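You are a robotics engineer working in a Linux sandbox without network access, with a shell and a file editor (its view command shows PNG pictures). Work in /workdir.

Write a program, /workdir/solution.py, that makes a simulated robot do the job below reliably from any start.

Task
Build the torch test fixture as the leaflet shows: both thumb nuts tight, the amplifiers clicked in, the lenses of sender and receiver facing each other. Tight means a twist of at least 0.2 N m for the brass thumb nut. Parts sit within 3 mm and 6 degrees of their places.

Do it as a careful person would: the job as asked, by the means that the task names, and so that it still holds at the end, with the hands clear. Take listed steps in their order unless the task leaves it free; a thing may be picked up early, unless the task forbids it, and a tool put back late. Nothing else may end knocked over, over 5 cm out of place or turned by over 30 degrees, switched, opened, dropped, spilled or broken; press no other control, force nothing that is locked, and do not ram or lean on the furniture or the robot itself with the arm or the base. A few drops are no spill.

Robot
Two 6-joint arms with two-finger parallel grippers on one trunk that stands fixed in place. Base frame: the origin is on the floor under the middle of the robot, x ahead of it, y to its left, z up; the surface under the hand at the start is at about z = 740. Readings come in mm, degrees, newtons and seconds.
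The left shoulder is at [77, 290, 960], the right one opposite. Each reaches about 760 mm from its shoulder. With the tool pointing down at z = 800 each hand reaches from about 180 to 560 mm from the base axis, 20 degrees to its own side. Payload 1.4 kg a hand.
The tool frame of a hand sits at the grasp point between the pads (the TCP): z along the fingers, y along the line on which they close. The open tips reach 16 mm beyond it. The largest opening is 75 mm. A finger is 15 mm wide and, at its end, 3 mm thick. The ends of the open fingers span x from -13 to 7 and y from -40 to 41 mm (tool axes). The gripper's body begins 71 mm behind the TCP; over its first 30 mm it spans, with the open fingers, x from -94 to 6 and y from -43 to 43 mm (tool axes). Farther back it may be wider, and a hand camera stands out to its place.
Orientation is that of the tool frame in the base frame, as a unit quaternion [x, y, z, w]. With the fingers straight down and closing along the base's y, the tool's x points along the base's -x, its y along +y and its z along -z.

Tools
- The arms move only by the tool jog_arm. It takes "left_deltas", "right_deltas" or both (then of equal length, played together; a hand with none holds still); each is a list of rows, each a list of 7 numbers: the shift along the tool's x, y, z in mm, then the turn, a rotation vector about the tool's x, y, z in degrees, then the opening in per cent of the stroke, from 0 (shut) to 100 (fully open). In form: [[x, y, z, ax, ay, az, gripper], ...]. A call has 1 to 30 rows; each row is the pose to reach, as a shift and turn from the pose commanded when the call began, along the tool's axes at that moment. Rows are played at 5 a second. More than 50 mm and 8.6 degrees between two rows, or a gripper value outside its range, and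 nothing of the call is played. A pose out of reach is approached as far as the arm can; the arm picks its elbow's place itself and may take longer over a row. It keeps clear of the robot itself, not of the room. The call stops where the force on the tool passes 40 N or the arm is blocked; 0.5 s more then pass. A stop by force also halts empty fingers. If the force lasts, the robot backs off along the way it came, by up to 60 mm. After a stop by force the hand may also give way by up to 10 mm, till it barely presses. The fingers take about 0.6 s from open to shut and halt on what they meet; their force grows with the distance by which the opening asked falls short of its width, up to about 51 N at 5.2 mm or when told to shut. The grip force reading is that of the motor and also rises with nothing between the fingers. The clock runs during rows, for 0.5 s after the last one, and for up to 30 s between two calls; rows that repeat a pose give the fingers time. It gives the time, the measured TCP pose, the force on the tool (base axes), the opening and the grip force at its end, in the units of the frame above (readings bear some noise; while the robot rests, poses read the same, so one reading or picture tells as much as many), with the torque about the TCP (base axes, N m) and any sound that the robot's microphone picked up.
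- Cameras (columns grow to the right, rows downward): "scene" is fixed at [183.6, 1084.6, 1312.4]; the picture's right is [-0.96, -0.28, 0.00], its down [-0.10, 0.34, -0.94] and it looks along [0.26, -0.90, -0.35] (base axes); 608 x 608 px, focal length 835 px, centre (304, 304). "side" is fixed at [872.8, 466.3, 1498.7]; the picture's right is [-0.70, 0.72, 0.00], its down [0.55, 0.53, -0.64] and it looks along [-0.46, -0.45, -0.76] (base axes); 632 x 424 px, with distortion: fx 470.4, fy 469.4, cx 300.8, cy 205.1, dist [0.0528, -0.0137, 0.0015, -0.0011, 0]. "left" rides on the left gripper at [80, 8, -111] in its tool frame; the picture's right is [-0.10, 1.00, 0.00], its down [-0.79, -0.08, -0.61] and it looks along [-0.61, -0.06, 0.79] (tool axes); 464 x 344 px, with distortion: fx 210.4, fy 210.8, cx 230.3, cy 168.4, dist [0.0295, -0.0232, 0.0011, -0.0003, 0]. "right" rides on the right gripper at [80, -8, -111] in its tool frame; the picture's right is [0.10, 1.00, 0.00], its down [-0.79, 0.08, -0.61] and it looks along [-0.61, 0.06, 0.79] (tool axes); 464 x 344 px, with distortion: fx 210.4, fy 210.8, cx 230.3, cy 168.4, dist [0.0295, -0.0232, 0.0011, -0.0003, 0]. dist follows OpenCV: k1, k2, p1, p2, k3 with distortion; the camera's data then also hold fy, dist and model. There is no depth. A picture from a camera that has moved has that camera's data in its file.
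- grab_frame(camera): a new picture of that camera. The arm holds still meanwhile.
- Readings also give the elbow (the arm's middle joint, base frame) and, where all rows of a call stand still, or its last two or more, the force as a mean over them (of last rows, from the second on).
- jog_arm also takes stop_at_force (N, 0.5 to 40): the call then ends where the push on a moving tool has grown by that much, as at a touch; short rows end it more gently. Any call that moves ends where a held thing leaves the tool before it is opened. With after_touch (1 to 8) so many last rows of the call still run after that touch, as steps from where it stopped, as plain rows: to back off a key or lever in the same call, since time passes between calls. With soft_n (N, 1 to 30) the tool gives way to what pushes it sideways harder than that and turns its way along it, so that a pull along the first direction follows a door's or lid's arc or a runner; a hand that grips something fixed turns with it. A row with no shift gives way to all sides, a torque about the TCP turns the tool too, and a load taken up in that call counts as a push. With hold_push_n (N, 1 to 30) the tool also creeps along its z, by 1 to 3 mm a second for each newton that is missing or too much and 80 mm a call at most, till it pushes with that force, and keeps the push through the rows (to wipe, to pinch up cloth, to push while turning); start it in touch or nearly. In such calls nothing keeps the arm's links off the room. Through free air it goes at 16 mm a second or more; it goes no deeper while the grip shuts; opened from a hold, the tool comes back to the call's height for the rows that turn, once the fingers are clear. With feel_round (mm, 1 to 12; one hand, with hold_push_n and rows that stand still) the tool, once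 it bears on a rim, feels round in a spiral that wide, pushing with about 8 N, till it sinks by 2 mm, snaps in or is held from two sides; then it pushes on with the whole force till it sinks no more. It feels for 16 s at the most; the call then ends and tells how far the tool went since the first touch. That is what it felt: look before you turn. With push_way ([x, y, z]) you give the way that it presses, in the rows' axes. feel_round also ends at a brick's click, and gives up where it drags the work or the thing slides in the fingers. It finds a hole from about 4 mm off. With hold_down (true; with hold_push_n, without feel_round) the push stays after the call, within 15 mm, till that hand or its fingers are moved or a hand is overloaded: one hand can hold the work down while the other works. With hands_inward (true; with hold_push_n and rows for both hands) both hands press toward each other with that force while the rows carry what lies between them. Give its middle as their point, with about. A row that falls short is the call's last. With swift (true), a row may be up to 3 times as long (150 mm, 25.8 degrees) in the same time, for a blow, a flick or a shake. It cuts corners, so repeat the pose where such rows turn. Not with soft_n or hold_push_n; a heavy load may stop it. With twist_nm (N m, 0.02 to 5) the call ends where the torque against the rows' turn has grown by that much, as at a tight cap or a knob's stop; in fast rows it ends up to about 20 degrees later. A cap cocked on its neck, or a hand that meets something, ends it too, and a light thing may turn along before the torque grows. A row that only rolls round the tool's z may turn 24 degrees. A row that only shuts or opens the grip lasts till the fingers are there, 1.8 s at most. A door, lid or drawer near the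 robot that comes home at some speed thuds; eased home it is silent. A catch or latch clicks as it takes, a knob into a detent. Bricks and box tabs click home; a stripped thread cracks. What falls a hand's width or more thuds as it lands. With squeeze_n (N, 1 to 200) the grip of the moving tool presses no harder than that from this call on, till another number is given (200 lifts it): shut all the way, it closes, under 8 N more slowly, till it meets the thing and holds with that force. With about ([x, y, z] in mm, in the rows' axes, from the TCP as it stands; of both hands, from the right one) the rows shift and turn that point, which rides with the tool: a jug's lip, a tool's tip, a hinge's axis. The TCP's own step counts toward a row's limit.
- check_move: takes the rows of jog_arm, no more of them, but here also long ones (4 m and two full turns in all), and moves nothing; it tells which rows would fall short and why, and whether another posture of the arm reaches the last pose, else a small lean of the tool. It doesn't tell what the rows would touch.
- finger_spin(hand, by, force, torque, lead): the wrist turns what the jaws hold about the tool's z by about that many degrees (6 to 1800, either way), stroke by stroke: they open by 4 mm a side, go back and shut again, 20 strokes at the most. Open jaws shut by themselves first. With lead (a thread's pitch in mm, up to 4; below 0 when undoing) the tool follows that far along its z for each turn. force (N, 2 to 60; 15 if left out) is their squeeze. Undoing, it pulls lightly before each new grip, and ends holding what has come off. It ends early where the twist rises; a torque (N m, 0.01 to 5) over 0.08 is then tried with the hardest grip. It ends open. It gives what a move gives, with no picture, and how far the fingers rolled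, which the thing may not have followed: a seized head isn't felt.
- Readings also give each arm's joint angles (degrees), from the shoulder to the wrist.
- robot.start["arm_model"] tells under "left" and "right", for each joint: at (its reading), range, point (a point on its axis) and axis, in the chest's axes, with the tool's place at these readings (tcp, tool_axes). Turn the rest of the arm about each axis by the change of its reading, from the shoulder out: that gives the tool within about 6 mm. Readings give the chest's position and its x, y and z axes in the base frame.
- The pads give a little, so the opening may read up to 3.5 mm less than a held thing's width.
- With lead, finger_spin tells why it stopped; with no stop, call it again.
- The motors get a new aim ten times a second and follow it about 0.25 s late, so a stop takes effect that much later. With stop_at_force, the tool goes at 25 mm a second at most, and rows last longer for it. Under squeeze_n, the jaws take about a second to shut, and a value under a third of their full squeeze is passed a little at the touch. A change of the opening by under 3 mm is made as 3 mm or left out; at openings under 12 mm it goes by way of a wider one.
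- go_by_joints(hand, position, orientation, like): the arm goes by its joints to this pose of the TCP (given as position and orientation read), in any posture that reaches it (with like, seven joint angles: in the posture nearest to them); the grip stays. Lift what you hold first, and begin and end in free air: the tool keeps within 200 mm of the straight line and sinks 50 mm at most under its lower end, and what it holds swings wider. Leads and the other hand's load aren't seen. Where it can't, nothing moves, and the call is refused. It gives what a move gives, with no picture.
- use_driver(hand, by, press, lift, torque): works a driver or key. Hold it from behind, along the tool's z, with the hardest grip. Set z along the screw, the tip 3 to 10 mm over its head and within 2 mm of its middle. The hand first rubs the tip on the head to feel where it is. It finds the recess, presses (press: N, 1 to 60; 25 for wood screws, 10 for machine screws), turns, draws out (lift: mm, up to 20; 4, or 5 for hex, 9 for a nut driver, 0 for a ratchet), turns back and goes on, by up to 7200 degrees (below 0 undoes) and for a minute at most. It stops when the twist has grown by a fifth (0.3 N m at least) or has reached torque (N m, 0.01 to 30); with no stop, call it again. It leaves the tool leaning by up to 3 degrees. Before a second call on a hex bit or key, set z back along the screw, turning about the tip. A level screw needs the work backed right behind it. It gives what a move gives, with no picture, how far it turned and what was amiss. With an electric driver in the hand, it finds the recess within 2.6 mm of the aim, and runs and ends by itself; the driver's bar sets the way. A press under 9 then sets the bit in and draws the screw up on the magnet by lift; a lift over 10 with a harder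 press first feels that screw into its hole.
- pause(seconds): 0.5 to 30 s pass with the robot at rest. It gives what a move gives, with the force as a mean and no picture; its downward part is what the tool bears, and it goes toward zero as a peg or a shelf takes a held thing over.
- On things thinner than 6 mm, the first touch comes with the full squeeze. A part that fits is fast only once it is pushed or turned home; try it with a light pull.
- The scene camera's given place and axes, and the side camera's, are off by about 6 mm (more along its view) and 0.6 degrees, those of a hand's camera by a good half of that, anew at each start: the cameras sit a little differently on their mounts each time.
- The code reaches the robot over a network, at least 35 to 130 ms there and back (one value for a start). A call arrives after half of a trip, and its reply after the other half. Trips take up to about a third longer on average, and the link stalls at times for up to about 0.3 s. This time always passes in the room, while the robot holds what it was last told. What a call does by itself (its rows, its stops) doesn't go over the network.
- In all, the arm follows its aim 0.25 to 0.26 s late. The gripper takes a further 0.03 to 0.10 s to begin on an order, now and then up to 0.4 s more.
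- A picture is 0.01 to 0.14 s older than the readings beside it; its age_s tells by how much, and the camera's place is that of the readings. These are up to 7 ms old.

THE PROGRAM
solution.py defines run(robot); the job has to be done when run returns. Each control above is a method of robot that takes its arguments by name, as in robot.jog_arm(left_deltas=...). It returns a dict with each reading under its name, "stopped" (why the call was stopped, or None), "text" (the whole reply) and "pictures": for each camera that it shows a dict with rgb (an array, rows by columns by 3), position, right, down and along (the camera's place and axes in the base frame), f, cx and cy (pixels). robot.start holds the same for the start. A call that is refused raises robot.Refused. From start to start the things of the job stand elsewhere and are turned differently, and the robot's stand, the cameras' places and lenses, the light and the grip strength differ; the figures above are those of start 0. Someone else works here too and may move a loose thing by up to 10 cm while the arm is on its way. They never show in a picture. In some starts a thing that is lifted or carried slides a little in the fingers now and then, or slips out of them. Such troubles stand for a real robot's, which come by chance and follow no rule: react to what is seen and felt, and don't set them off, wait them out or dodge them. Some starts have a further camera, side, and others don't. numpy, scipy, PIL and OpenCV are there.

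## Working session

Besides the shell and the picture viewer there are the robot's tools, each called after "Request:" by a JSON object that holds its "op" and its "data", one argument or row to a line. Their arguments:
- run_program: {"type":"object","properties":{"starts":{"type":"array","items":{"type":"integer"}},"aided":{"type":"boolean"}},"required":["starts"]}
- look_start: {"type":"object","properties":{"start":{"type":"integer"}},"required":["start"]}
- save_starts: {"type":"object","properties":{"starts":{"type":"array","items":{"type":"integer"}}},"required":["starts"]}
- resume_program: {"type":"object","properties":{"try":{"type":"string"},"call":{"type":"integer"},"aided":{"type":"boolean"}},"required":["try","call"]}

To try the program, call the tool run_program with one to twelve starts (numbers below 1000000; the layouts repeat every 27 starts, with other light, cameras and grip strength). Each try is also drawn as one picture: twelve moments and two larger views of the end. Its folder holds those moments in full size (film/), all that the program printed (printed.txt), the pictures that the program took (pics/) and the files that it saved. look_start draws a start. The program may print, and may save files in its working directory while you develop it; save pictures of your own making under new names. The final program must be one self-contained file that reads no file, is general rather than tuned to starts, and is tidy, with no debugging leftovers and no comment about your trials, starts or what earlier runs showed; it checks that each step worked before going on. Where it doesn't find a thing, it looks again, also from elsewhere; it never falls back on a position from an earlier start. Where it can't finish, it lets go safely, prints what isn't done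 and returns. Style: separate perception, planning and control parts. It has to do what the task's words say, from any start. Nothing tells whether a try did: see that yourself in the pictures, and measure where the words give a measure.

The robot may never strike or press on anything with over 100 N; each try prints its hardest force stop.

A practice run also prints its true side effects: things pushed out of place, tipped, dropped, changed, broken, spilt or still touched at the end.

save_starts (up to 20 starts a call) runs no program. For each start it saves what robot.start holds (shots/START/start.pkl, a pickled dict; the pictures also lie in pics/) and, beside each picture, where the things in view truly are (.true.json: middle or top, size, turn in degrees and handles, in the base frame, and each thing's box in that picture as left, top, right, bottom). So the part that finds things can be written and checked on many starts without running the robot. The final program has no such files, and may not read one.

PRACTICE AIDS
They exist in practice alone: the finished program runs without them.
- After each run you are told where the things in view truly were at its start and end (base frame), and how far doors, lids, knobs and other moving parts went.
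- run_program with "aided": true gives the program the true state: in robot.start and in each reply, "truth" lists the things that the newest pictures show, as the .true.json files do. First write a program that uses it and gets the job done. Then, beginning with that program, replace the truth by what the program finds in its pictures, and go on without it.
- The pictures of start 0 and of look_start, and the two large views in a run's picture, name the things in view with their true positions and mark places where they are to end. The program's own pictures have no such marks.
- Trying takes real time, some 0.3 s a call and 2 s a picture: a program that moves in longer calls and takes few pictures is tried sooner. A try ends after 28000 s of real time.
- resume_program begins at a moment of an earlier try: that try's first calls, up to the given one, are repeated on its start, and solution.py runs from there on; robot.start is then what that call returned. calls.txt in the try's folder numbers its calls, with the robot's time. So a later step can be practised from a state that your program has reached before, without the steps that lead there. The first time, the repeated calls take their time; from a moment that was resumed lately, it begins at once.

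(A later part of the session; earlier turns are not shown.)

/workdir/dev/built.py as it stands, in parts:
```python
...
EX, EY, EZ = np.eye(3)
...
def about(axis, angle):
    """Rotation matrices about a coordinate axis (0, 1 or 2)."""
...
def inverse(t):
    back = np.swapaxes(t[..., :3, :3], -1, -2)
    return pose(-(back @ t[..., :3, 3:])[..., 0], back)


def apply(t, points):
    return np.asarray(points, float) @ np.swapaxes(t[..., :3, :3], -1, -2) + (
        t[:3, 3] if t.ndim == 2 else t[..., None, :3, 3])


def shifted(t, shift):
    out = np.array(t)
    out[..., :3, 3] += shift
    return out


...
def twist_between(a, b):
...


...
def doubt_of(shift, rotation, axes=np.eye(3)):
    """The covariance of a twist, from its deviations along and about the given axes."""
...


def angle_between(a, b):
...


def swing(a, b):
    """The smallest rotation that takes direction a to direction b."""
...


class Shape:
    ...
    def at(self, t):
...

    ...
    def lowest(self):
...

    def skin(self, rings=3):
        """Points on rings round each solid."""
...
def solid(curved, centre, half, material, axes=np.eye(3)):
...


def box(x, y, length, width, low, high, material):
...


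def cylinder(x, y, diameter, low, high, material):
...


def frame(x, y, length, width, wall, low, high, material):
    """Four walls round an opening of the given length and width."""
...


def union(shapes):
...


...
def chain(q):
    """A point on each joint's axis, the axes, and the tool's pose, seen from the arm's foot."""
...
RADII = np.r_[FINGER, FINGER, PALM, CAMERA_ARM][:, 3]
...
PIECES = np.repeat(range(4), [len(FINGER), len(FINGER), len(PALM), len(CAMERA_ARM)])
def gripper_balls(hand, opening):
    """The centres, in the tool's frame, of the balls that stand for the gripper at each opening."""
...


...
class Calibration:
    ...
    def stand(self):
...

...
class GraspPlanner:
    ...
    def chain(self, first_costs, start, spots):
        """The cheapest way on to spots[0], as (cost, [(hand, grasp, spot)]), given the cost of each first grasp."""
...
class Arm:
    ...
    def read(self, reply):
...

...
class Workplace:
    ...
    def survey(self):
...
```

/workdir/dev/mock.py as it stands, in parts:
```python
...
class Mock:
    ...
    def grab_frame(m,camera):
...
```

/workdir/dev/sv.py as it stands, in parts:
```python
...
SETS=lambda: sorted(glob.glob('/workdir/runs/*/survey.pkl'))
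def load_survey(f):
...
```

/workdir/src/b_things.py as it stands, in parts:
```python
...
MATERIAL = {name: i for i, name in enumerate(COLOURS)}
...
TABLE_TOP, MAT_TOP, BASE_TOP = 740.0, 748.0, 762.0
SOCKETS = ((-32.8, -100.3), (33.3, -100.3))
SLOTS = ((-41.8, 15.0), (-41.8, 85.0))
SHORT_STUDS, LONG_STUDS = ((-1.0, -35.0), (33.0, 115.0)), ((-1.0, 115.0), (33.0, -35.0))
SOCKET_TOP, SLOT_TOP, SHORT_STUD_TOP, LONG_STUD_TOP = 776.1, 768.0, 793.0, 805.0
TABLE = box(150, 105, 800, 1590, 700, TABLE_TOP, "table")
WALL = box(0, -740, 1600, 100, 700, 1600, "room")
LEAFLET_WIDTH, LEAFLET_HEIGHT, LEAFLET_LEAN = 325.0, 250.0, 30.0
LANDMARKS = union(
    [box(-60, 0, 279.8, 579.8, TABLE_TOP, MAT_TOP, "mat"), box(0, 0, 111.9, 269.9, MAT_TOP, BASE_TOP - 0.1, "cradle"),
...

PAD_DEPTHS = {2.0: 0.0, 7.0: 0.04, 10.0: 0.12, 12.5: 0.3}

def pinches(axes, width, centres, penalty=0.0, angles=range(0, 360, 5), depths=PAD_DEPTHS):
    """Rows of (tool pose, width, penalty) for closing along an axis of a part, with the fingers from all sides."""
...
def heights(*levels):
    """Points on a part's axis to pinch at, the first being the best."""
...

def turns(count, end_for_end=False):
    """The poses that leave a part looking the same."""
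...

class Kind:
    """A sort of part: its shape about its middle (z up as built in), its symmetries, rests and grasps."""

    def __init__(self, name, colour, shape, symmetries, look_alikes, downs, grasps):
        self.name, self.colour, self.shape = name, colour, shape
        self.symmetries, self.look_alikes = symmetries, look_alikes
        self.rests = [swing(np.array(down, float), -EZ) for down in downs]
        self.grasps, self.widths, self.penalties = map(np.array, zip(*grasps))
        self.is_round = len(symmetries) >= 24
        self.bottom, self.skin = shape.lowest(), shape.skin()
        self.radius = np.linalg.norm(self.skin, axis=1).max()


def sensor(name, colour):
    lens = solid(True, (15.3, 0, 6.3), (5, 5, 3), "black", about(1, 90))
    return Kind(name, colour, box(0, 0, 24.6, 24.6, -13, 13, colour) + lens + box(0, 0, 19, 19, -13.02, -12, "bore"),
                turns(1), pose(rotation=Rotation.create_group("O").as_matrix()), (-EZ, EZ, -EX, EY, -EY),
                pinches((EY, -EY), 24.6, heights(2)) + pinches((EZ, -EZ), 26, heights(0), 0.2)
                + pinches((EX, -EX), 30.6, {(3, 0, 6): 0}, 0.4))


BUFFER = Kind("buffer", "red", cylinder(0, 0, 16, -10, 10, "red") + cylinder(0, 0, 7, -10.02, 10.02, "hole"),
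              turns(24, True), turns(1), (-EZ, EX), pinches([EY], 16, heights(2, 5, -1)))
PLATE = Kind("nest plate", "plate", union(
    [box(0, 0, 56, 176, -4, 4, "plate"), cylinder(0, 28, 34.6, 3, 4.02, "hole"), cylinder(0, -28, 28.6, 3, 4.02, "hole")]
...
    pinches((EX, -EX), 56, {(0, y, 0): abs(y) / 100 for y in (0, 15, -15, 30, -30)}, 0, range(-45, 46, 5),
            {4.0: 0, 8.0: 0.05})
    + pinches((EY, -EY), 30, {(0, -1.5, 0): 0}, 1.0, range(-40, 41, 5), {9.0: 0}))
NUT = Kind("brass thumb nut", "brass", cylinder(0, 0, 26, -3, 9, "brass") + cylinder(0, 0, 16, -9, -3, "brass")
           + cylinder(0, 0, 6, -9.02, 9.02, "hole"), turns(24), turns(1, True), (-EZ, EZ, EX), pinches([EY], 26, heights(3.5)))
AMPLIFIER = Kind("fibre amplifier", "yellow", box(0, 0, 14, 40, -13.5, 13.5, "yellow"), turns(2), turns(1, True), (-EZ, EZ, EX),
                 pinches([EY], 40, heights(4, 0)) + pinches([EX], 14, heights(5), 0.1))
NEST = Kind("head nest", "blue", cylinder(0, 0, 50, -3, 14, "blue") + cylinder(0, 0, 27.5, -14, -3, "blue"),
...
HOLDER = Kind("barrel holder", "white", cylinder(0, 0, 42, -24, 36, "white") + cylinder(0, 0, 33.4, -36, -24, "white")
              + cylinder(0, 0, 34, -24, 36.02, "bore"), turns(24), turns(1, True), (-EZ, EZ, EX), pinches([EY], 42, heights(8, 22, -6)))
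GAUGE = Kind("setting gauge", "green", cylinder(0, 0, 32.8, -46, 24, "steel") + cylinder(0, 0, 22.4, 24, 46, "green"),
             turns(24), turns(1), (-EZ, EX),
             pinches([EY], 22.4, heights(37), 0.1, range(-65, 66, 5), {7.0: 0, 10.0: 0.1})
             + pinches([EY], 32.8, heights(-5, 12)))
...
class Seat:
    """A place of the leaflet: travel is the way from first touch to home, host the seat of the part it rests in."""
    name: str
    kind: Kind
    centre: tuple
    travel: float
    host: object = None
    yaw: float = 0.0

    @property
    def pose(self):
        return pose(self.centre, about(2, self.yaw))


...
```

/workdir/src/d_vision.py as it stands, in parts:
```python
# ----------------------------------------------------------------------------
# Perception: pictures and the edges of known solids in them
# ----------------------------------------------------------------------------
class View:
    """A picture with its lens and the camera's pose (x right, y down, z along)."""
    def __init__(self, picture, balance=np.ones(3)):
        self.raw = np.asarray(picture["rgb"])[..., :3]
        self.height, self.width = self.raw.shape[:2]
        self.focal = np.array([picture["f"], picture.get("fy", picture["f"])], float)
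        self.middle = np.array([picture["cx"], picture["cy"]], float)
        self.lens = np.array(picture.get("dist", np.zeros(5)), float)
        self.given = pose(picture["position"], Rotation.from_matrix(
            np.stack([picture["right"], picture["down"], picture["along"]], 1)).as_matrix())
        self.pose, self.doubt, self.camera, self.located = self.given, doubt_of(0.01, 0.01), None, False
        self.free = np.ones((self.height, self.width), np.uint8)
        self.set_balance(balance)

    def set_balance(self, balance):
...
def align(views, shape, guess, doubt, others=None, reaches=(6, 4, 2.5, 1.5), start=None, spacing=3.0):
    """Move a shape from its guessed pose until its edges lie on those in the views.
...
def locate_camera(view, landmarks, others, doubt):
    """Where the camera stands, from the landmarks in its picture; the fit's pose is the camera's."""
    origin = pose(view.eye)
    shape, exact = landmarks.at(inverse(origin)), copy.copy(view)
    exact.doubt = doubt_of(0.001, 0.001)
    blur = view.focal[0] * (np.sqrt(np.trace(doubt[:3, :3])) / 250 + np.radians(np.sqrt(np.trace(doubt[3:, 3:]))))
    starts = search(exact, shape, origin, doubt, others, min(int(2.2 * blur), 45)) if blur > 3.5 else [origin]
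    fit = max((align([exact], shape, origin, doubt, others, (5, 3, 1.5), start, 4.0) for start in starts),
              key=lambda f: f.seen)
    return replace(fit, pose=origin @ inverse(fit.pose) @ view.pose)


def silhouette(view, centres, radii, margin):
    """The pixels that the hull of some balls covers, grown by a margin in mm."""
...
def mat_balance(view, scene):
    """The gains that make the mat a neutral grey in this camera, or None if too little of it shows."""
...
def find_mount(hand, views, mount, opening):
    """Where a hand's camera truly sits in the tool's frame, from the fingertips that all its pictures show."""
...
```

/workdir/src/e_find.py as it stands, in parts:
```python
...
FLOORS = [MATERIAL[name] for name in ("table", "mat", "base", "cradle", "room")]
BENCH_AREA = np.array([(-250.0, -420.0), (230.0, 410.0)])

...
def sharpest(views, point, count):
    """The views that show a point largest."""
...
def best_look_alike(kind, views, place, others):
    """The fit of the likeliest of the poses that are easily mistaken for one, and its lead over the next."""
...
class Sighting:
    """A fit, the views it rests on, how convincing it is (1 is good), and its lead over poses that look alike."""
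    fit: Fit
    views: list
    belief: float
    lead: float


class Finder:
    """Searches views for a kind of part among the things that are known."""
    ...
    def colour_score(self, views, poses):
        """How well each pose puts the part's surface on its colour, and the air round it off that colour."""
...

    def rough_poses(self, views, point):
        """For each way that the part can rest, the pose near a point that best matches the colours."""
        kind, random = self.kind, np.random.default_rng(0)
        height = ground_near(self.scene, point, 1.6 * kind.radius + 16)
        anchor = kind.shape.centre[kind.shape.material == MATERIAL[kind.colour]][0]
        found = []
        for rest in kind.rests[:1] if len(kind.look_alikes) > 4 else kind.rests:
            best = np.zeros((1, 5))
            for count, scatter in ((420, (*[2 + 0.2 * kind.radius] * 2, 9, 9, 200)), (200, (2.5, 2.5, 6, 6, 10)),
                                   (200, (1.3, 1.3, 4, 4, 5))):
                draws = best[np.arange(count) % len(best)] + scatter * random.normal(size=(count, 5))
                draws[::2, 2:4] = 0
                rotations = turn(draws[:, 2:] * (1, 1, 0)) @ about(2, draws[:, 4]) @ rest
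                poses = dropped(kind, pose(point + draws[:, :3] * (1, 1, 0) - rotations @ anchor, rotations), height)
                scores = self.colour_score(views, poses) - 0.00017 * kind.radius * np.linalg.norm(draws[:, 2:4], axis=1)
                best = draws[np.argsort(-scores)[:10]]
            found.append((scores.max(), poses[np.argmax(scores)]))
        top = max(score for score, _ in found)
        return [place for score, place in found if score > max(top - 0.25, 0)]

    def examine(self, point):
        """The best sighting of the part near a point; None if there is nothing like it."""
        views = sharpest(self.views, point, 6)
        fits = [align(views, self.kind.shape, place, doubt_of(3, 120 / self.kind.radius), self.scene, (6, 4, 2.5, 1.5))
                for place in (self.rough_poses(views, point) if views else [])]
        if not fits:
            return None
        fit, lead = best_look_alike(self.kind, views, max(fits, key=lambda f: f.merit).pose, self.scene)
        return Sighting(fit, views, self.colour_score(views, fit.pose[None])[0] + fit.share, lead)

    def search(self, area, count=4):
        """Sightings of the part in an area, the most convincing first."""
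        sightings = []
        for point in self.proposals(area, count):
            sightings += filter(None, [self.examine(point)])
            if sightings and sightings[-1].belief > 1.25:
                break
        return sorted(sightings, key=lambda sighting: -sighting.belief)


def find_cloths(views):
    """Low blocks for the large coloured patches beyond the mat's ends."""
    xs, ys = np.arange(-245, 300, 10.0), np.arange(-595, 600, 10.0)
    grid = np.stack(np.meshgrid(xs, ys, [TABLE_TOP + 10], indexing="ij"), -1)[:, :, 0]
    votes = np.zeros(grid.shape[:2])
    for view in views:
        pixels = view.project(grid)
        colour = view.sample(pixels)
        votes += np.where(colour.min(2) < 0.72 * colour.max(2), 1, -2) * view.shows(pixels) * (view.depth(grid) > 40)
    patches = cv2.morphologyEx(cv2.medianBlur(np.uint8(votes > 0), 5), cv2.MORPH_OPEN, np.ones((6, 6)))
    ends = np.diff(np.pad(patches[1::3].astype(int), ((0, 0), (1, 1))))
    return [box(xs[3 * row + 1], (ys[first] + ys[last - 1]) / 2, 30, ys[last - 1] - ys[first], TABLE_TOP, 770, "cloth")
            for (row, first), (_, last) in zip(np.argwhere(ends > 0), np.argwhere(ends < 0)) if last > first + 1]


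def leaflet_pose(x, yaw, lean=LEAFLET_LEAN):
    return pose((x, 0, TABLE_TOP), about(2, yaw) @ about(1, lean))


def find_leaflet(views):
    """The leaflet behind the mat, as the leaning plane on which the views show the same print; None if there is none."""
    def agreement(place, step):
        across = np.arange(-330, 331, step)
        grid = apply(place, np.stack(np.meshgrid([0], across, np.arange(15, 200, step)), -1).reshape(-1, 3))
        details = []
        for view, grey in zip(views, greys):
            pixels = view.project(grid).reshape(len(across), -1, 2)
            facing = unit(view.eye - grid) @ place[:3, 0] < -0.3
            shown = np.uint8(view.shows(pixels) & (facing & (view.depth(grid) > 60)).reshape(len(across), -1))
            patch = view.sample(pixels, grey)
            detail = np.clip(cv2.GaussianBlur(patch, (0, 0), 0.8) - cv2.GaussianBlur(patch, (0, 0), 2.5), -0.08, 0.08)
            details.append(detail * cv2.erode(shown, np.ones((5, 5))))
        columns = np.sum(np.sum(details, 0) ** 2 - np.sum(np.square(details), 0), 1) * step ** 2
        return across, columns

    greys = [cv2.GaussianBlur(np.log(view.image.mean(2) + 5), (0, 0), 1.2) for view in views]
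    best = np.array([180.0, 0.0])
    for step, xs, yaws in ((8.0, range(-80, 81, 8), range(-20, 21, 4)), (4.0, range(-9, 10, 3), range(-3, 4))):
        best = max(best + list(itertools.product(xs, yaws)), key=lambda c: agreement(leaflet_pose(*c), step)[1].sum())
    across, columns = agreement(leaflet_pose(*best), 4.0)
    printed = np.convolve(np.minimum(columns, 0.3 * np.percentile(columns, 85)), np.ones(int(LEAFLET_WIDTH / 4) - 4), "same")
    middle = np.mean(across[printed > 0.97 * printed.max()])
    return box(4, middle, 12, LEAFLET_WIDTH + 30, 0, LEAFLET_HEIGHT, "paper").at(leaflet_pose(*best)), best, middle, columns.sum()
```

View /workdir/v/0.png

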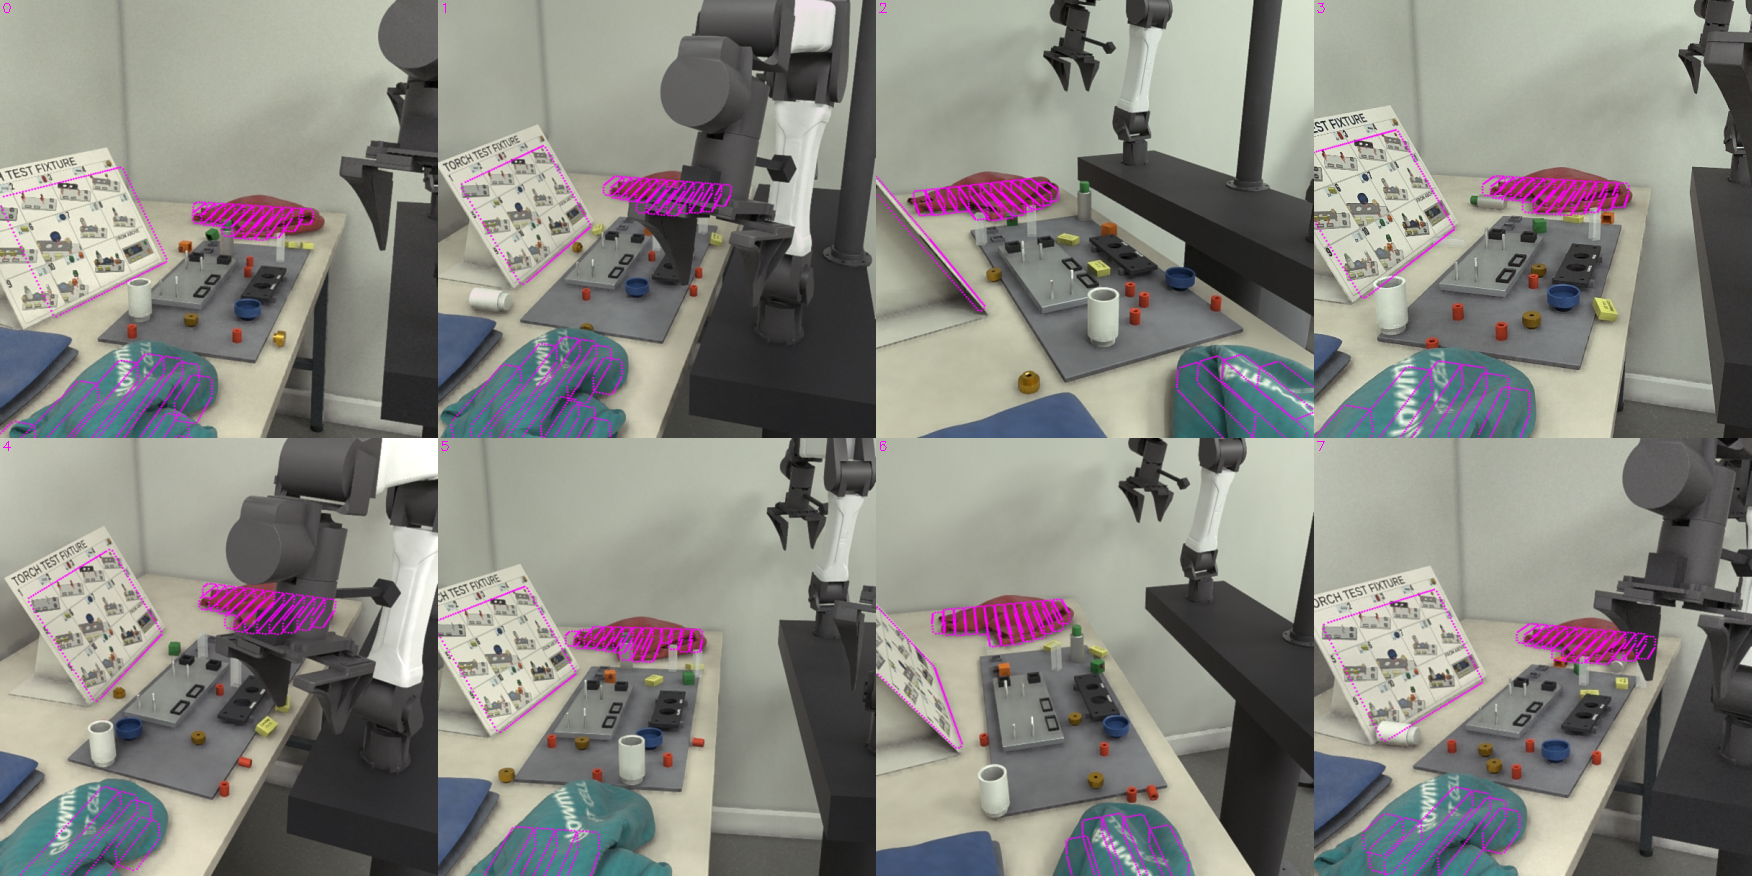

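```bash
cd /workdir
python3 - <<'E'
p='src/e_find.py'; s=open(p).read()
s=s.replace("0.72 * colour.max(2), 1, -2)","0.72 * colour.max(2), 1, -1)").replace("np.ones((6, 6)))","np.ones((5, 5)))").replace('TABLE_TOP, 770, "cloth")','TABLE_TOP, 772, "cloth")')
s=s.replace('''def leaflet_pose(x, yaw, lean=LEAFLET_LEAN):
    return pose((x, 0, TABLE_TOP), about(2, yaw) @ about(1, lean))''','''def leaflet_pose(x, yaw):
    return pose((x, 0, TABLE_TOP), about(2, yaw) @ about(1, LEAFLET_LEAN))''')
s=s.replace("show the same print; None if there is none.","show the same print.")
s=s.replace("np.arange(-330, 331, step)","np.arange(-400, 401, step)").replace("int(LEAFLET_WIDTH / 4) - 4","int(LEAFLET_WIDTH / 4) - 10")
s=s.replace('''LEAFLET_WIDTH + 30, 0, LEAFLET_HEIGHT, "paper").at(leaflet_pose(*best)), best, middle, columns.sum()''','''LEAFLET_WIDTH + 20, 0, LEAFLET_HEIGHT, "paper").at(leaflet_pose(*best))''')
s=s.replace('''        anchor = kind.shape.centre[kind.shape.material == MATERIAL[kind.colour]][0]
''','').replace("rotations @ anchor","rotations @ kind.patch")
s=s.replace('''        return Sighting(fit, views, self.colour_score(views, fit.pose[None])[0] + fit.share, lead)
''','''        return Sighting(fit, views, self.belief(views, fit), lead)
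''').replace('''    def rough_poses(''','''    def belief(self, views, fit):
        """How convincing a fit is by its colours and edges; 1 is good, and the pale parts are allowed for."""
        return self.colour_score(views, fit.pose[None])[0] + fit.share + 0.25 * (self.kind in (POST, GAUGE))

    def rough_poses(''').replace("how convincing it is (1 is good), and","how convincing it is, and")
s=s.replace("belief > 1.25","belief > 1.3")
open(p,'w').write(s)

p='src/b_things.py'; s=open(p).read()
s=s.replace("325.0, 250.0, 30.0","420.0, 300.0, 31.0")
a=s.index("LANDMARKS = union("); b=s.index("PAD_DEPTHS =")
s=s[:a]+'''MAT = box(-60, 0, 279.8, 579.8, TABLE_TOP, MAT_TOP, "mat")
CRADLES = union([box(39, y, 25, 25, MAT_TOP, 755, "cradle") for y in (-253, -199)]
                + [box(-150, y, 74, 10, MAT_TOP, 760, "cradle") for y in (-55, 55)])
BASE = union(
    [box(0, 0, 111.9, 269.9, MAT_TOP, BASE_TOP - 0.1, "cradle"), box(0, 0, 112, 270, BASE_TOP - 0.1, BASE_TOP, "base")]
    + [frame(x, y, 19, 19, 4, BASE_TOP, SOCKET_TOP, "black") for x, y in SOCKETS]
    + [frame(x, y, 15, 41, 3, BASE_TOP, SLOT_TOP, "black") for x, y in SLOTS])
STUDS = union([cylinder(x, y, 6, BASE_TOP, SHORT_STUD_TOP, "steel") for x, y in SHORT_STUDS]
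              + [cylinder(x, y, 6, BASE_TOP, LONG_STUD_TOP, "steel") for x, y in LONG_STUDS])
PLATE_ON_CRADLES = pose((-150, 0, 764))

'''+s[b:]
a=s.index("class Kind:")
s=s[:a]+'''class Kind:
    """A sort of part, about its middle and with z up as built in.

    Symmetries are the turns that change nothing, look-alikes those that change little, downs the ways it can rest."""

    def __init__(self, name, colour, weight, shape, symmetries, look_alikes, downs, grasps):
        self.name, self.colour, self.weight, self.shape = name, colour, weight, shape
        self.symmetries, self.look_alikes, self.is_round = symmetries, look_alikes, len(symmetries) >= 24
        self.rests = [swing(np.array(down, float), -EZ) for down in downs]
        self.grasps, self.widths, self.penalties = map(np.array, zip(*grasps))
        self.bottom, self.skin = shape.lowest(), shape.skin()
        self.radius = np.linalg.norm(self.skin, axis=1).max()
        self.patch = shape.centre[shape.material == MATERIAL[colour]][0]

    def offset(self, a, b):
        """The shift from one pose to another, and the turn in degrees that symmetry leaves between them."""
        if self.is_round:
            angle = angle_between(a[:3, 2], b[:3, :3] @ self.symmetries[:, :3, 2].T if False else (b @ self.symmetries)[:, :3, 2])
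        else:
            angle = np.linalg.norm(twist_between(a, b @ self.symmetries)[:, 3:], axis=1)
        return b[:3, 3] - a[:3, 3], angle.min()


def sensor(name, colour):
    lens = solid(True, (15.3, 0, 6.3), (5, 5, 3), "black", about(1, 90))
    return Kind(name, colour, 0.15, box(0, 0, 24.6, 24.6, -13, 13, colour) + lens + box(0, 0, 19, 19, -13.02, -12, "bore"),
                turns(1), pose(rotation=Rotation.create_group("O").as_matrix()), (-EZ, EZ, -EX, EY, -EY),
                pinches((EY, -EY), 24.6, heights(2)) + pinches((EZ, -EZ), 26, heights(0), 0.2)
                + pinches((EX, -EX), 30.6, {(3, 0, 6): 0}, 0.4))


def end_to_end(length):
    """Pinches along a round or square part's axis, which serve to fetch it out of a tight corner."""
    return pinches((EZ, -EZ), length, heights(0), LAST_RESORT, range(0, 90, 5))


BUFFER = Kind("buffer", "red", 0.05, cylinder(0, 0, 16, -10, 10, "red") + cylinder(0, 0, 7, -10.02, 10.02, "hole"),
              turns(24, True), turns(1), (-EZ, EX), pinches([EY], 16, heights(2, 5, -1)) + end_to_end(20))
PLATE = Kind("nest plate", "plate", 1.3, union(
    [box(0, 0, 56, 176, -4, 4, "plate"), cylinder(0, 28, 34.6, 3, 4.02, "hole"), cylinder(0, -28, 28.6, 3, 4.02, "hole")]
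    + [cylinder(x, y, 7.1, 3, 4.02, "hole") for x in (-17, 17) for y in (-75, 75)]), turns(1), turns(2), [-EZ],
    pinches((EX, -EX), 56, {(0, y, 0): abs(y) / 100 for y in (0, 15, -15, 30, -30)}, 0, range(-45, 46, 5),
            {4.0: 0, 8.0: 0.05})
    + pinches((EY, -EY), 24.4, {(0, -1.5, 0): 0}, LAST_RESORT, range(-40, 41, 5), {9.0: 0}))
NUT = Kind("brass thumb nut", "brass", 0.55, cylinder(0, 0, 26, -3, 9, "brass") + cylinder(0, 0, 16, -9, -3, "brass")
           + cylinder(0, 0, 6, -9.02, 9.02, "hole"), turns(24), turns(1, True), (-EZ, EZ, EX),
           pinches([EY], 26, heights(3.5)) + end_to_end(18))
AMPLIFIER = Kind("fibre amplifier", "yellow", 0.2, box(0, 0, 14, 40, -13.5, 13.5, "yellow"), turns(2), turns(1, True),
                 (-EZ, EZ, EX), pinches([EY], 40, heights(4, 0)) + pinches([EX], 14, heights(5), 0.1)
                 + pinches((EZ, -EZ), 27, heights(0), LAST_RESORT))
NEST = Kind("head nest", "blue", 0.3, cylinder(0, 0, 50, -3, 14, "blue") + cylinder(0, 0, 27.5, -14, -3, "blue"),
            turns(24), turns(1, True), (-EZ, EZ, EX), pinches([EY], 50, heights(6)))
HOLDER = Kind("barrel holder", "white", 0.5, cylinder(0, 0, 42, -24, 36, "white")
              + cylinder(0, 0, 33.4, -36, -24, "white") + cylinder(0, 0, 34, -24, 36.02, "bore"),
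              turns(24), turns(1, True), (-EZ, EZ, EX), pinches([EY], 42, heights(8, 22, -6)))
GAUGE = Kind("setting gauge", "green", 1.8, cylinder(0, 0, 32.8, -46, 24, "steel") + cylinder(0, 0, 22.4, 24, 46, "green"),
             turns(24), turns(1), (-EZ, EX),
             pinches([EY], 22.4, heights(37), 0.1, range(-65, 66, 5), {7.0: 0, 10.0: 0.1})
             + pinches([EY], 32.8, heights(-5, 12)))
POST = Kind("acrylic post", "glass", 0.25, box(0, 0, 17.8, 17.8, -33, 33, "glass"), turns(4, True), turns(1), (-EZ, EX),
            pinches([EY], 17.8, heights(10, 22, 0)) + end_to_end(66))
SENDER, RECEIVER = sensor("beam sender", "orange"), sensor("beam receiver", "green")
STOCK = {PLATE: 1, NEST: 1, SENDER: 1, AMPLIFIER: 2, NUT: 2, BUFFER: 4, GAUGE: 1, RECEIVER: 1, HOLDER: 1, POST: 2}


@dataclass(eq=False)
class Seat:
    """A place of the leaflet: travel is the way from first touch to home, host the seat of the part it rests in."""
    kind: Kind
    centre: tuple
    travel: float
    host: object = None
    yaw: float = 0.0
    steepest: float = 60.0

    @property
    def pose(self):
        return pose(self.centre, about(2, self.yaw))


def leaflet_steps():
    buffers = [Seat(BUFFER, (x, y, 772), top - BASE_TOP) for top, studs in
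               ((SHORT_STUD_TOP, SHORT_STUDS), (LONG_STUD_TOP, LONG_STUDS)) for x, y in studs]
    plate = Seat(PLATE, (16, 40, 786), 23)
    holder = Seat(HOLDER, (16, 68, 814), 12, plate)
    posts = [Seat(POST, (x, y, 795), 14) for x, y in SOCKETS]
    return (buffers + [plate] + [Seat(NUT, (x, y, 799), 15) for x, y in LONG_STUDS]
            + [Seat(AMPLIFIER, (x, y, 775.5), 6, steepest=38) for x, y in SLOTS]
            + [Seat(NEST, (16, 12, 792.5), 11.5, plate), holder, Seat(GAUGE, (16, 68, 836), 60, holder)] + posts[::-1]
            + [Seat(RECEIVER, (*SOCKETS[1], 828), 13, posts[1], 180), Seat(SENDER, (*SOCKETS[0], 828), 13, posts[0])])
'''
s=s.replace("b[:3, :3] @ self.symmetries[:, :3, 2].T if False else ","")
s=s.replace("PAD_DEPTHS = {2.0: 0.0, 7.0: 0.04, 10.0: 0.12, 12.5: 0.3}","PAD_DEPTHS, LAST_RESORT = {2.0: 0.0, 7.0: 0.04, 10.0: 0.12, 12.5: 0.3}, 1.0")
open(p,'w').write(s)
p='src/d_vision.py'; s=open(p).read()
s=s.replace("        self.pose, self.doubt, self.camera, self.located = self.given, doubt_of(0.01, 0.01), None, False\n","        self.pose, self.doubt, self.located = self.given, doubt_of(0.01, 0.01), False\n        self.camera, self.posture = None, None\n")
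open(p,'w').write(s)
E
cat > src/f_eyes.py <<'E'
# ----------------------------------------------------------------------------
# Perception: the bench, the cameras and the parts in their pictures
# ----------------------------------------------------------------------------
@dataclass(eq=False)
class Part:
    """One part: where it was last seen, the views that show it there, and its seat once it is built in."""
    kind: Kind
    pose: np.ndarray
    views: list = field(default_factory=list)
    seat: Seat = None
    lost: bool = False

    @property
    def position(self):
        return self.pose[:3, 3]


class Bench:
    """All that is known to stand on the table. The base lies loose on the mat, so it has a pose of its own."""

    def __init__(self):
        self.base, self.parts, self.obstacles = pose(), [], []

    def landmarks(self):
        return MAT + BASE.at(self.base)

    def surroundings(self, *without):
        return union([TABLE, WALL, CRADLES, STUDS.at(self.base)] + self.obstacles
                     + [part.kind.shape.at(part.pose) for part in self.parts if not part.lost and part not in without])

    def shape(self, *without):
        return self.landmarks() + self.surroundings(*without)

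    def occupant(self, seat):
        return next((part for part in self.parts if seat and part.seat is seat), None)

    def goal(self, seat):
        """Where a seat is now, given how its host has come to sit."""
        goal, host = self.base @ seat.pose, self.occupant(seat.host)
        return shifted(goal, (host.position - apply(self.base, seat.host.centre)) * (1, 1, 0)) if host else goal

    def move_base(self, base):
        for part in self.parts:
            if part.seat:
                part.pose = base @ inverse(self.base) @ part.pose
        self.base = base


class Eyes:
    """Takes pictures, finds from the fixture in them where each camera stands, and fits the parts to them."""

    def __init__(self, robot, bench, arms):
        self.robot, self.bench, self.arms = robot, bench, {arm.hand: arm for arm in arms}
        self.balances, self.fixed = {}, {}

    def find_fixture(self):
        """The fixture's pose in the base frame, from the cameras of the room; None if they do not show it."""
        views = {camera: View(self.robot.grab_frame(camera=camera)["pictures"][camera])
                 for camera in sorted(set(self.robot.start["pictures"]) - set(self.arms))}
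        for view in views.values():
            fits = []
            for x, y in itertools.product(range(360, 670, 50), range(-140, 170, 50)):
                view.pose = shifted(view.given, (-x, -y, 0))
                fits.append(locate_camera(view, MAT + BASE, TABLE, doubt_of((22, 22, 8), (0.5, 0.5, 0.7))))
            best = max(fits, key=lambda fit: fit.share)
            if best.share > 0.3:
                fixture = pose(apply(view.given @ inverse(best.pose), EZ * BASE_TOP) * (1, 1, 0))
                self.fixed = {camera: (inverse(fixture) @ v.given, doubt_of(12, 0.7)) for camera, v in views.items()}
                return fixture
        return None

    def hide_arms(self, view):
        for arm in self.arms.values():
            centres = apply(arm.tool, gripper_balls(arm.hand, arm.opening))
            for piece in range(3 if view.camera == arm.hand else 4):
                view.free[silhouette(view, centres[PIECES == piece], RADII[PIECES == piece], 1.2) > 100] = 0
            if view.camera != arm.hand:
                joints = apply(arm.calibration.stand, chain(arm.q)[0])
                for k in range(4):
                    view.free[silhouette(view, joints[k:k + 2], np.array([48.0, 48.0]), 0) > 100] = 0

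    def grab(self, camera):
        """A new picture, placed where its camera is believed to stand."""
        view = View(self.robot.grab_frame(camera=camera)["pictures"][camera], self.balances.get(camera, np.ones(3)))
        arm, view.camera = self.arms.get(camera), camera
        if arm:
            view.posture = arm.q, arm.heading
            view.pose = arm.calibration.camera(*view.posture)
        else:
            view.pose, view.doubt = self.fixed[camera]
        self.hide_arms(view)
        return view

    def locate(self, view, calibration=None, doubt=None):
        """Corrects a view's pose by the landmarks in it, and returns their fit."""
        if calibration:
            view.pose = calibration.camera(*view.posture)
            view.doubt = calibration.doubt(*view.posture) + (0 if doubt is None else doubt)
        fit = locate_camera(view, self.bench.landmarks(), self.bench.surroundings(), view.doubt)
        view.located = fit.share > 0.3 and fit.seen > 25
        if view.located:
            view.pose, view.doubt = fit.pose, np.linalg.inv(np.linalg.inv(view.doubt) + fit.information)
        return fit

    def look(self, camera):
        view = self.grab(camera)
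        if camera in self.arms:
            calibration = self.arms[camera].calibration
            fit = self.locate(view, calibration)
            if view.located:
                calibration.learn(*view.posture, fit)
        return view

    def look_round(self, arm=None):
        return [self.look(camera) for camera in [arm.hand for arm in [arm] if arm] + list(self.fixed)]

    def balance(self, views):
        """Evens out a camera's colour cast by the grey of the mat."""
        gains = [mat_balance(view, self.bench.shape()) for view in views]
        gains = [gain for gain in gains if gain is not None]
        self.balances[views[0].camera] = np.median(gains, 0) if gains else np.ones(3)
        for view in views:
            view.set_balance(self.balances[views[0].camera])

    def calibrate_room_cameras(self):
        views = self.look_round()
        for view in views:
            self.locate(view)
            self.fixed[view.camera] = view.pose, view.doubt
            self.balance([view])
            if not view.located:
                del self.fixed[view.camera]
        return [view for view in views if view.located]

    def calibrate(self, arm, views):
        """Learns an arm's errors from its first views; as one view may mislead, the clearest each get to go first."""
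        def learn(order, guide=None):
            calibration, merit = copy.deepcopy(arm.calibration), 0.0
            for view in order:
                fit = self.locate(view, guide or calibration, doubt_of(1.5, 0.3))
                if view.located:
                    calibration.learn(*view.posture, fit)
                    merit += fit.merit
            return merit, calibration

        views = sorted(views, key=lambda view: -self.locate(view, arm.calibration).merit)
        guide = max((learn(views[k:] + views[:k]) for k in range(3)), key=lambda result: result[0])[1]
        calibration = learn(views, guide)[1]
        mount = find_mount(arm.hand, views, calibration.first_mount, arm.opening)
        if mount is None or sum(view.located for view in views) < 0.6 * len(views):
            return False
        arm.calibration, calibration.camera_in_tool = calibration, mount
        self.balance(views)
        return True

    def track_base(self, views):
        """Follows the base where the cameras of the room show that it has slid."""
        views = [replace_doubt(view, 0.01) for view in views if view.camera in self.fixed]
        bench, others = self.bench, MAT + self.bench.surroundings()
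        if not views:
            return
        fit = align(views, BASE, bench.base, doubt_of((3, 3, 0.01), (0.01, 0.01, 1.5)), others, (3, 2, 1.2))
        if fit.share < 0.3 and fit.expected > 80:
            doubt = doubt_of((40, 40, 0.01), (0.01, 0.01, 6))
            fit = max([fit] + [align(views, BASE, bench.base, doubt, others, (4, 2, 1.2), start)
                               for start in search(views[0], BASE, bench.base, doubt, others, 60)], key=lambda f: f.merit)
        slide = twist_between(bench.base, fit.pose)
        if fit.share > 0.3 and slide @ fit.information @ slide > 25 and np.abs(slide * (1, 1, 0, 0, 0, 2.4)).max() > 0.8:
            bench.move_base(fit.pose)

    def sight(self, part, views, doubt):
        """A sighting of a part in new views, near where it is believed to be."""
        others, old = self.bench.shape(part), sharpest(part.views, part.position, 3)
        fit = align(views, part.kind.shape, part.pose, doubt, others)
        belief = Finder(views, others, part.kind).belief(views, fit)
        best, lead = best_look_alike(part.kind, views + old, fit.pose, others)
        if lead > CLEAR_LEAD and part.kind.offset(fit.pose, best.pose)[1] > 45:
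            return Sighting(best, views + old, max(belief, Finder(views, others, part.kind).belief(views, best)), lead)
        lead = lead if part.kind.offset(fit.pose, best.pose)[1] < 45 else 0
        return Sighting(align(views + old, part.kind.shape, fit.pose, doubt, others, (2.5, 1.5)), views + old, belief, lead)

    def sight_held(self, arm, views):
        """How the held part sits in the hand, by the hand's view (the first) and others; None if they do not show it."""
        part, others = arm.held, self.bench.shape(arm.held)
        tool = views[0].pose @ inverse(arm.calibration.camera_in_tool)
        views = [replace_doubt(views[0], 0.01)] + views[1:]
        grip, axes = tool @ pose(PAD_CENTRE), tool[:3, :3]
        shape = part.kind.shape.at(inverse(pose(PAD_CENTRE)) @ arm.in_hand)
        fit = align(views, shape, grip, doubt_of((1.5, 0.5, 1.5), (0.7, 4, 0.7), axes), others)
        slid = doubt_of((4, 0.6, 4), (1, 12, 1), axes)
        starts = search(views[0], shape, grip, slid, others, 25)
        other = max((align(views, shape, grip, slid, others, (4, 2.5, 1.5), start) for start in starts),
                    key=lambda f: f.merit)
        fit = other if other.merit > fit.merit + 6 + 0.1 * abs(fit.merit) else fit
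        if fit.share < (0.08 if part.kind is POST else 0.2):
            return None
        return inverse(tool) @ fit.pose @ inverse(pose(PAD_CENTRE)) @ arm.in_hand
E
python3 - <<'E'
p='/workdir/src/d_vision.py'; s=open(p).read()
s=s.replace('''    @property
    def eye(self):''','''    def taken_as_exact(self):
        exact = copy.copy(self)
        exact.doubt = doubt_of(0.005, 0.002)
        return exact

    @property
    def eye(self):''')
s=s.replace('''    shape, exact = landmarks.at(inverse(origin)), copy.copy(view)
    exact.doubt = doubt_of(0.001, 0.001)
''','''    shape, exact = landmarks.at(inverse(origin)), view.taken_as_exact()
''')
open(p,'w').write(s)
p='/workdir/src/f_eyes.py'; s=open(p).read()
s=s.replace("replace_doubt(view, 0.01)","view.taken_as_exact()").replace("replace_doubt(views[0], 0.01)","views[0].taken_as_exact()")
open(p,'w').write(s)
p='/workdir/src/e_find.py'; s=open(p).read()
s=s.replace("BENCH_AREA =","CLEAR_LEAD = 10.0\nBENCH_AREA =")
open(p,'w').write(s)
p='/workdir/src/b_things.py'; s=open(p).read()
s=s.replace("PAD_DEPTHS, LAST_RESORT =","PAD_CENTRE = np.array([-1.0, 0.0, 7.0])\nPAD_DEPTHS, LAST_RESORT =")
open(p,'w').write(s)
E
cat > dev/t1.py <<'E'
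from sv import *
import multiprocessing as mp,sys
def work(f):
    D=load_survey(f); V=D['V']; B=Bench(); o=[]; t0=time.time()
    if D['start']==36: return ''
    B.obstacles=[find_leaflet(V)]+find_cloths(V)
    for k in STOCK:
        T=[t for t in D['T'] if t['name']==k.name]; s=k.name.split()[-1][:4]+':'
        for i in range(STOCK[k]+1):
            R=Finder(V,B.shape(),k).search(BENCH_AREA)
            if not R: s+=' -'; continue
            r=R[0]; b,fit,lead=r.belief,r.fit,r.lead; c=apply(fit.pose,(3*('beam' in k.name),0,0))
            t=min(T,key=lambda t:np.linalg.norm(t['c']-c)); e=np.linalg.norm(t['c']-c); tl=angle_between(fit.pose[:3,2],EZ); dt=abs(tl-t['tilt'])
            if k in(BUFFER,POST): dt=min(dt,abs(180-tl-t['tilt']))
            if i<STOCK[k]:
                if b>.7: B.parts.append(Part(k,fit.pose))
                s+=f' {b:.2f}'+(f'/{lead:.0f}' if lead<20 else '')+(f'[BAD e{e:.0f} t{tl:.0f}/{t["tilt"]} n{len(r.views)}]' if e>3 or dt>8 else '')
            else: s+=f' ({b:.2f})'
        o.append(s)
    return f"{D['start']} t{time.time()-t0:.0f} "+' | '.join(o)
if __name__=='__main__':
    S=[f for f in SETS() if len(sys.argv)<2 or f.split('start')[1].split('/')[0] in sys.argv[1:]]
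    print('\n'.join(mp.Pool(2).map(work,S)))
E
cd dev; export OMP_NUM_THREADS=1; python3 t1.py 2>&1 | tail -12
```

```text
27 t47 plat: 0.88/0[BAD e437 t1/0 n4] (0.82) | nest: 1.44 (0.46) | send: 1.29/13 (0.21) | ampl: 1.31 1.07 - | nut: 1.51 1.02/10[BAD e3 t83/90 n4] - | buff: 1.48 1.55 1.52 1.50 - | gaug: 1.07 (0.80) | rece: 1.27/2 - | hold: 1.02 (0.78) | post: 1.74 0.89[BAD e4 t93/90 n6] (0.78)
29 t48 plat: 0.71/0[BAD e417 t3/0 n5] (0.64) | nest: 1.39 (0.61) | send: 1.37 (0.16) | ampl: 1.45 1.30 (0.11) | nut: 1.21 1.11/18 - | buff: 1.50 1.42 1.07 1.00[BAD e2 t8/0 n6] - | gaug: 1.28 (1.00) | rece: 1.38/6 - | hold: 1.14 (0.64) | post: 1.42 1.55 (0.58)
32 t42 plat: 0.64/0[BAD e435 t2/0 n6] (0.64) | nest: 1.32 (0.55) | send: 1.33/13 - | ampl: 1.52 1.38 - | nut: 1.22 0.89/2[BAD e1 t1/180 n6] - | buff: 1.50 1.46 1.48 1.46 - | gaug: 1.35 (0.79) | rece: 1.07/11 - | hold: 0.77 (0.69) | post: 1.37 1.39 (0.55)
35 t43 plat: 1.05[BAD e6 t3/0 n6] (1.01) | nest: 1.45 (0.32) | send: 1.27/10 - | ampl: 1.49 1.28 (0.02) | nut: 1.46 1.53 - | buff: 1.44 1.31 1.39 1.06 - | gaug: 1.02 (0.88) | rece: 1.45/10 - | hold: 1.12 (0.70) | post: 1.50 0.96 (0.84)

37 t46 plat: 1.46 (0.62) | nest: 1.34 (0.72) | send: 1.53 - | ampl: 1.50 1.00 - | nut: 1.56 1.18/19 - | buff: 1.37 1.55 1.25 1.11 (0.58) | gaug: 1.31 (0.83) | rece: 1.13/12 - | hold: 1.03 (0.64) | post: 1.30 1.14 (0.59)
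40 t45 plat: 0.73/0[BAD e427 t2/0 n6] (0.73) | nest: 1.38 (0.60) | send: 1.59/12 (0.32) | ampl: 1.20/8 0.88 - | nut: 1.56 1.52 - | buff: 1.47 1.10 1.03 0.95 - | gaug: 1.25 (0.80) | rece: 1.34/15 - | hold: 1.19 (0.74) | post: 1.70 1.17 (0.79)
42 t49 plat: 0.83[BAD e7 t2/0 n6] (0.79) | nest: 1.49 (0.51) | send: 0.98/1[BAD e13 t99/90 n6] (0.34) | ampl: 0.89/19[BAD e5 t101/90 n6] 0.85 (0.27) | nut: 1.54 1.50 - | buff: 1.54 1.48 1.54 1.09 - | gaug: 0.80[BAD e154 t89/90 n6] (0.43) | rece: - - | hold: 1.14 (0.71) | post: 0.99[BAD e118 t94/0 n6] 0.88[BAD e6 t1/0 n6] (0.59)
```

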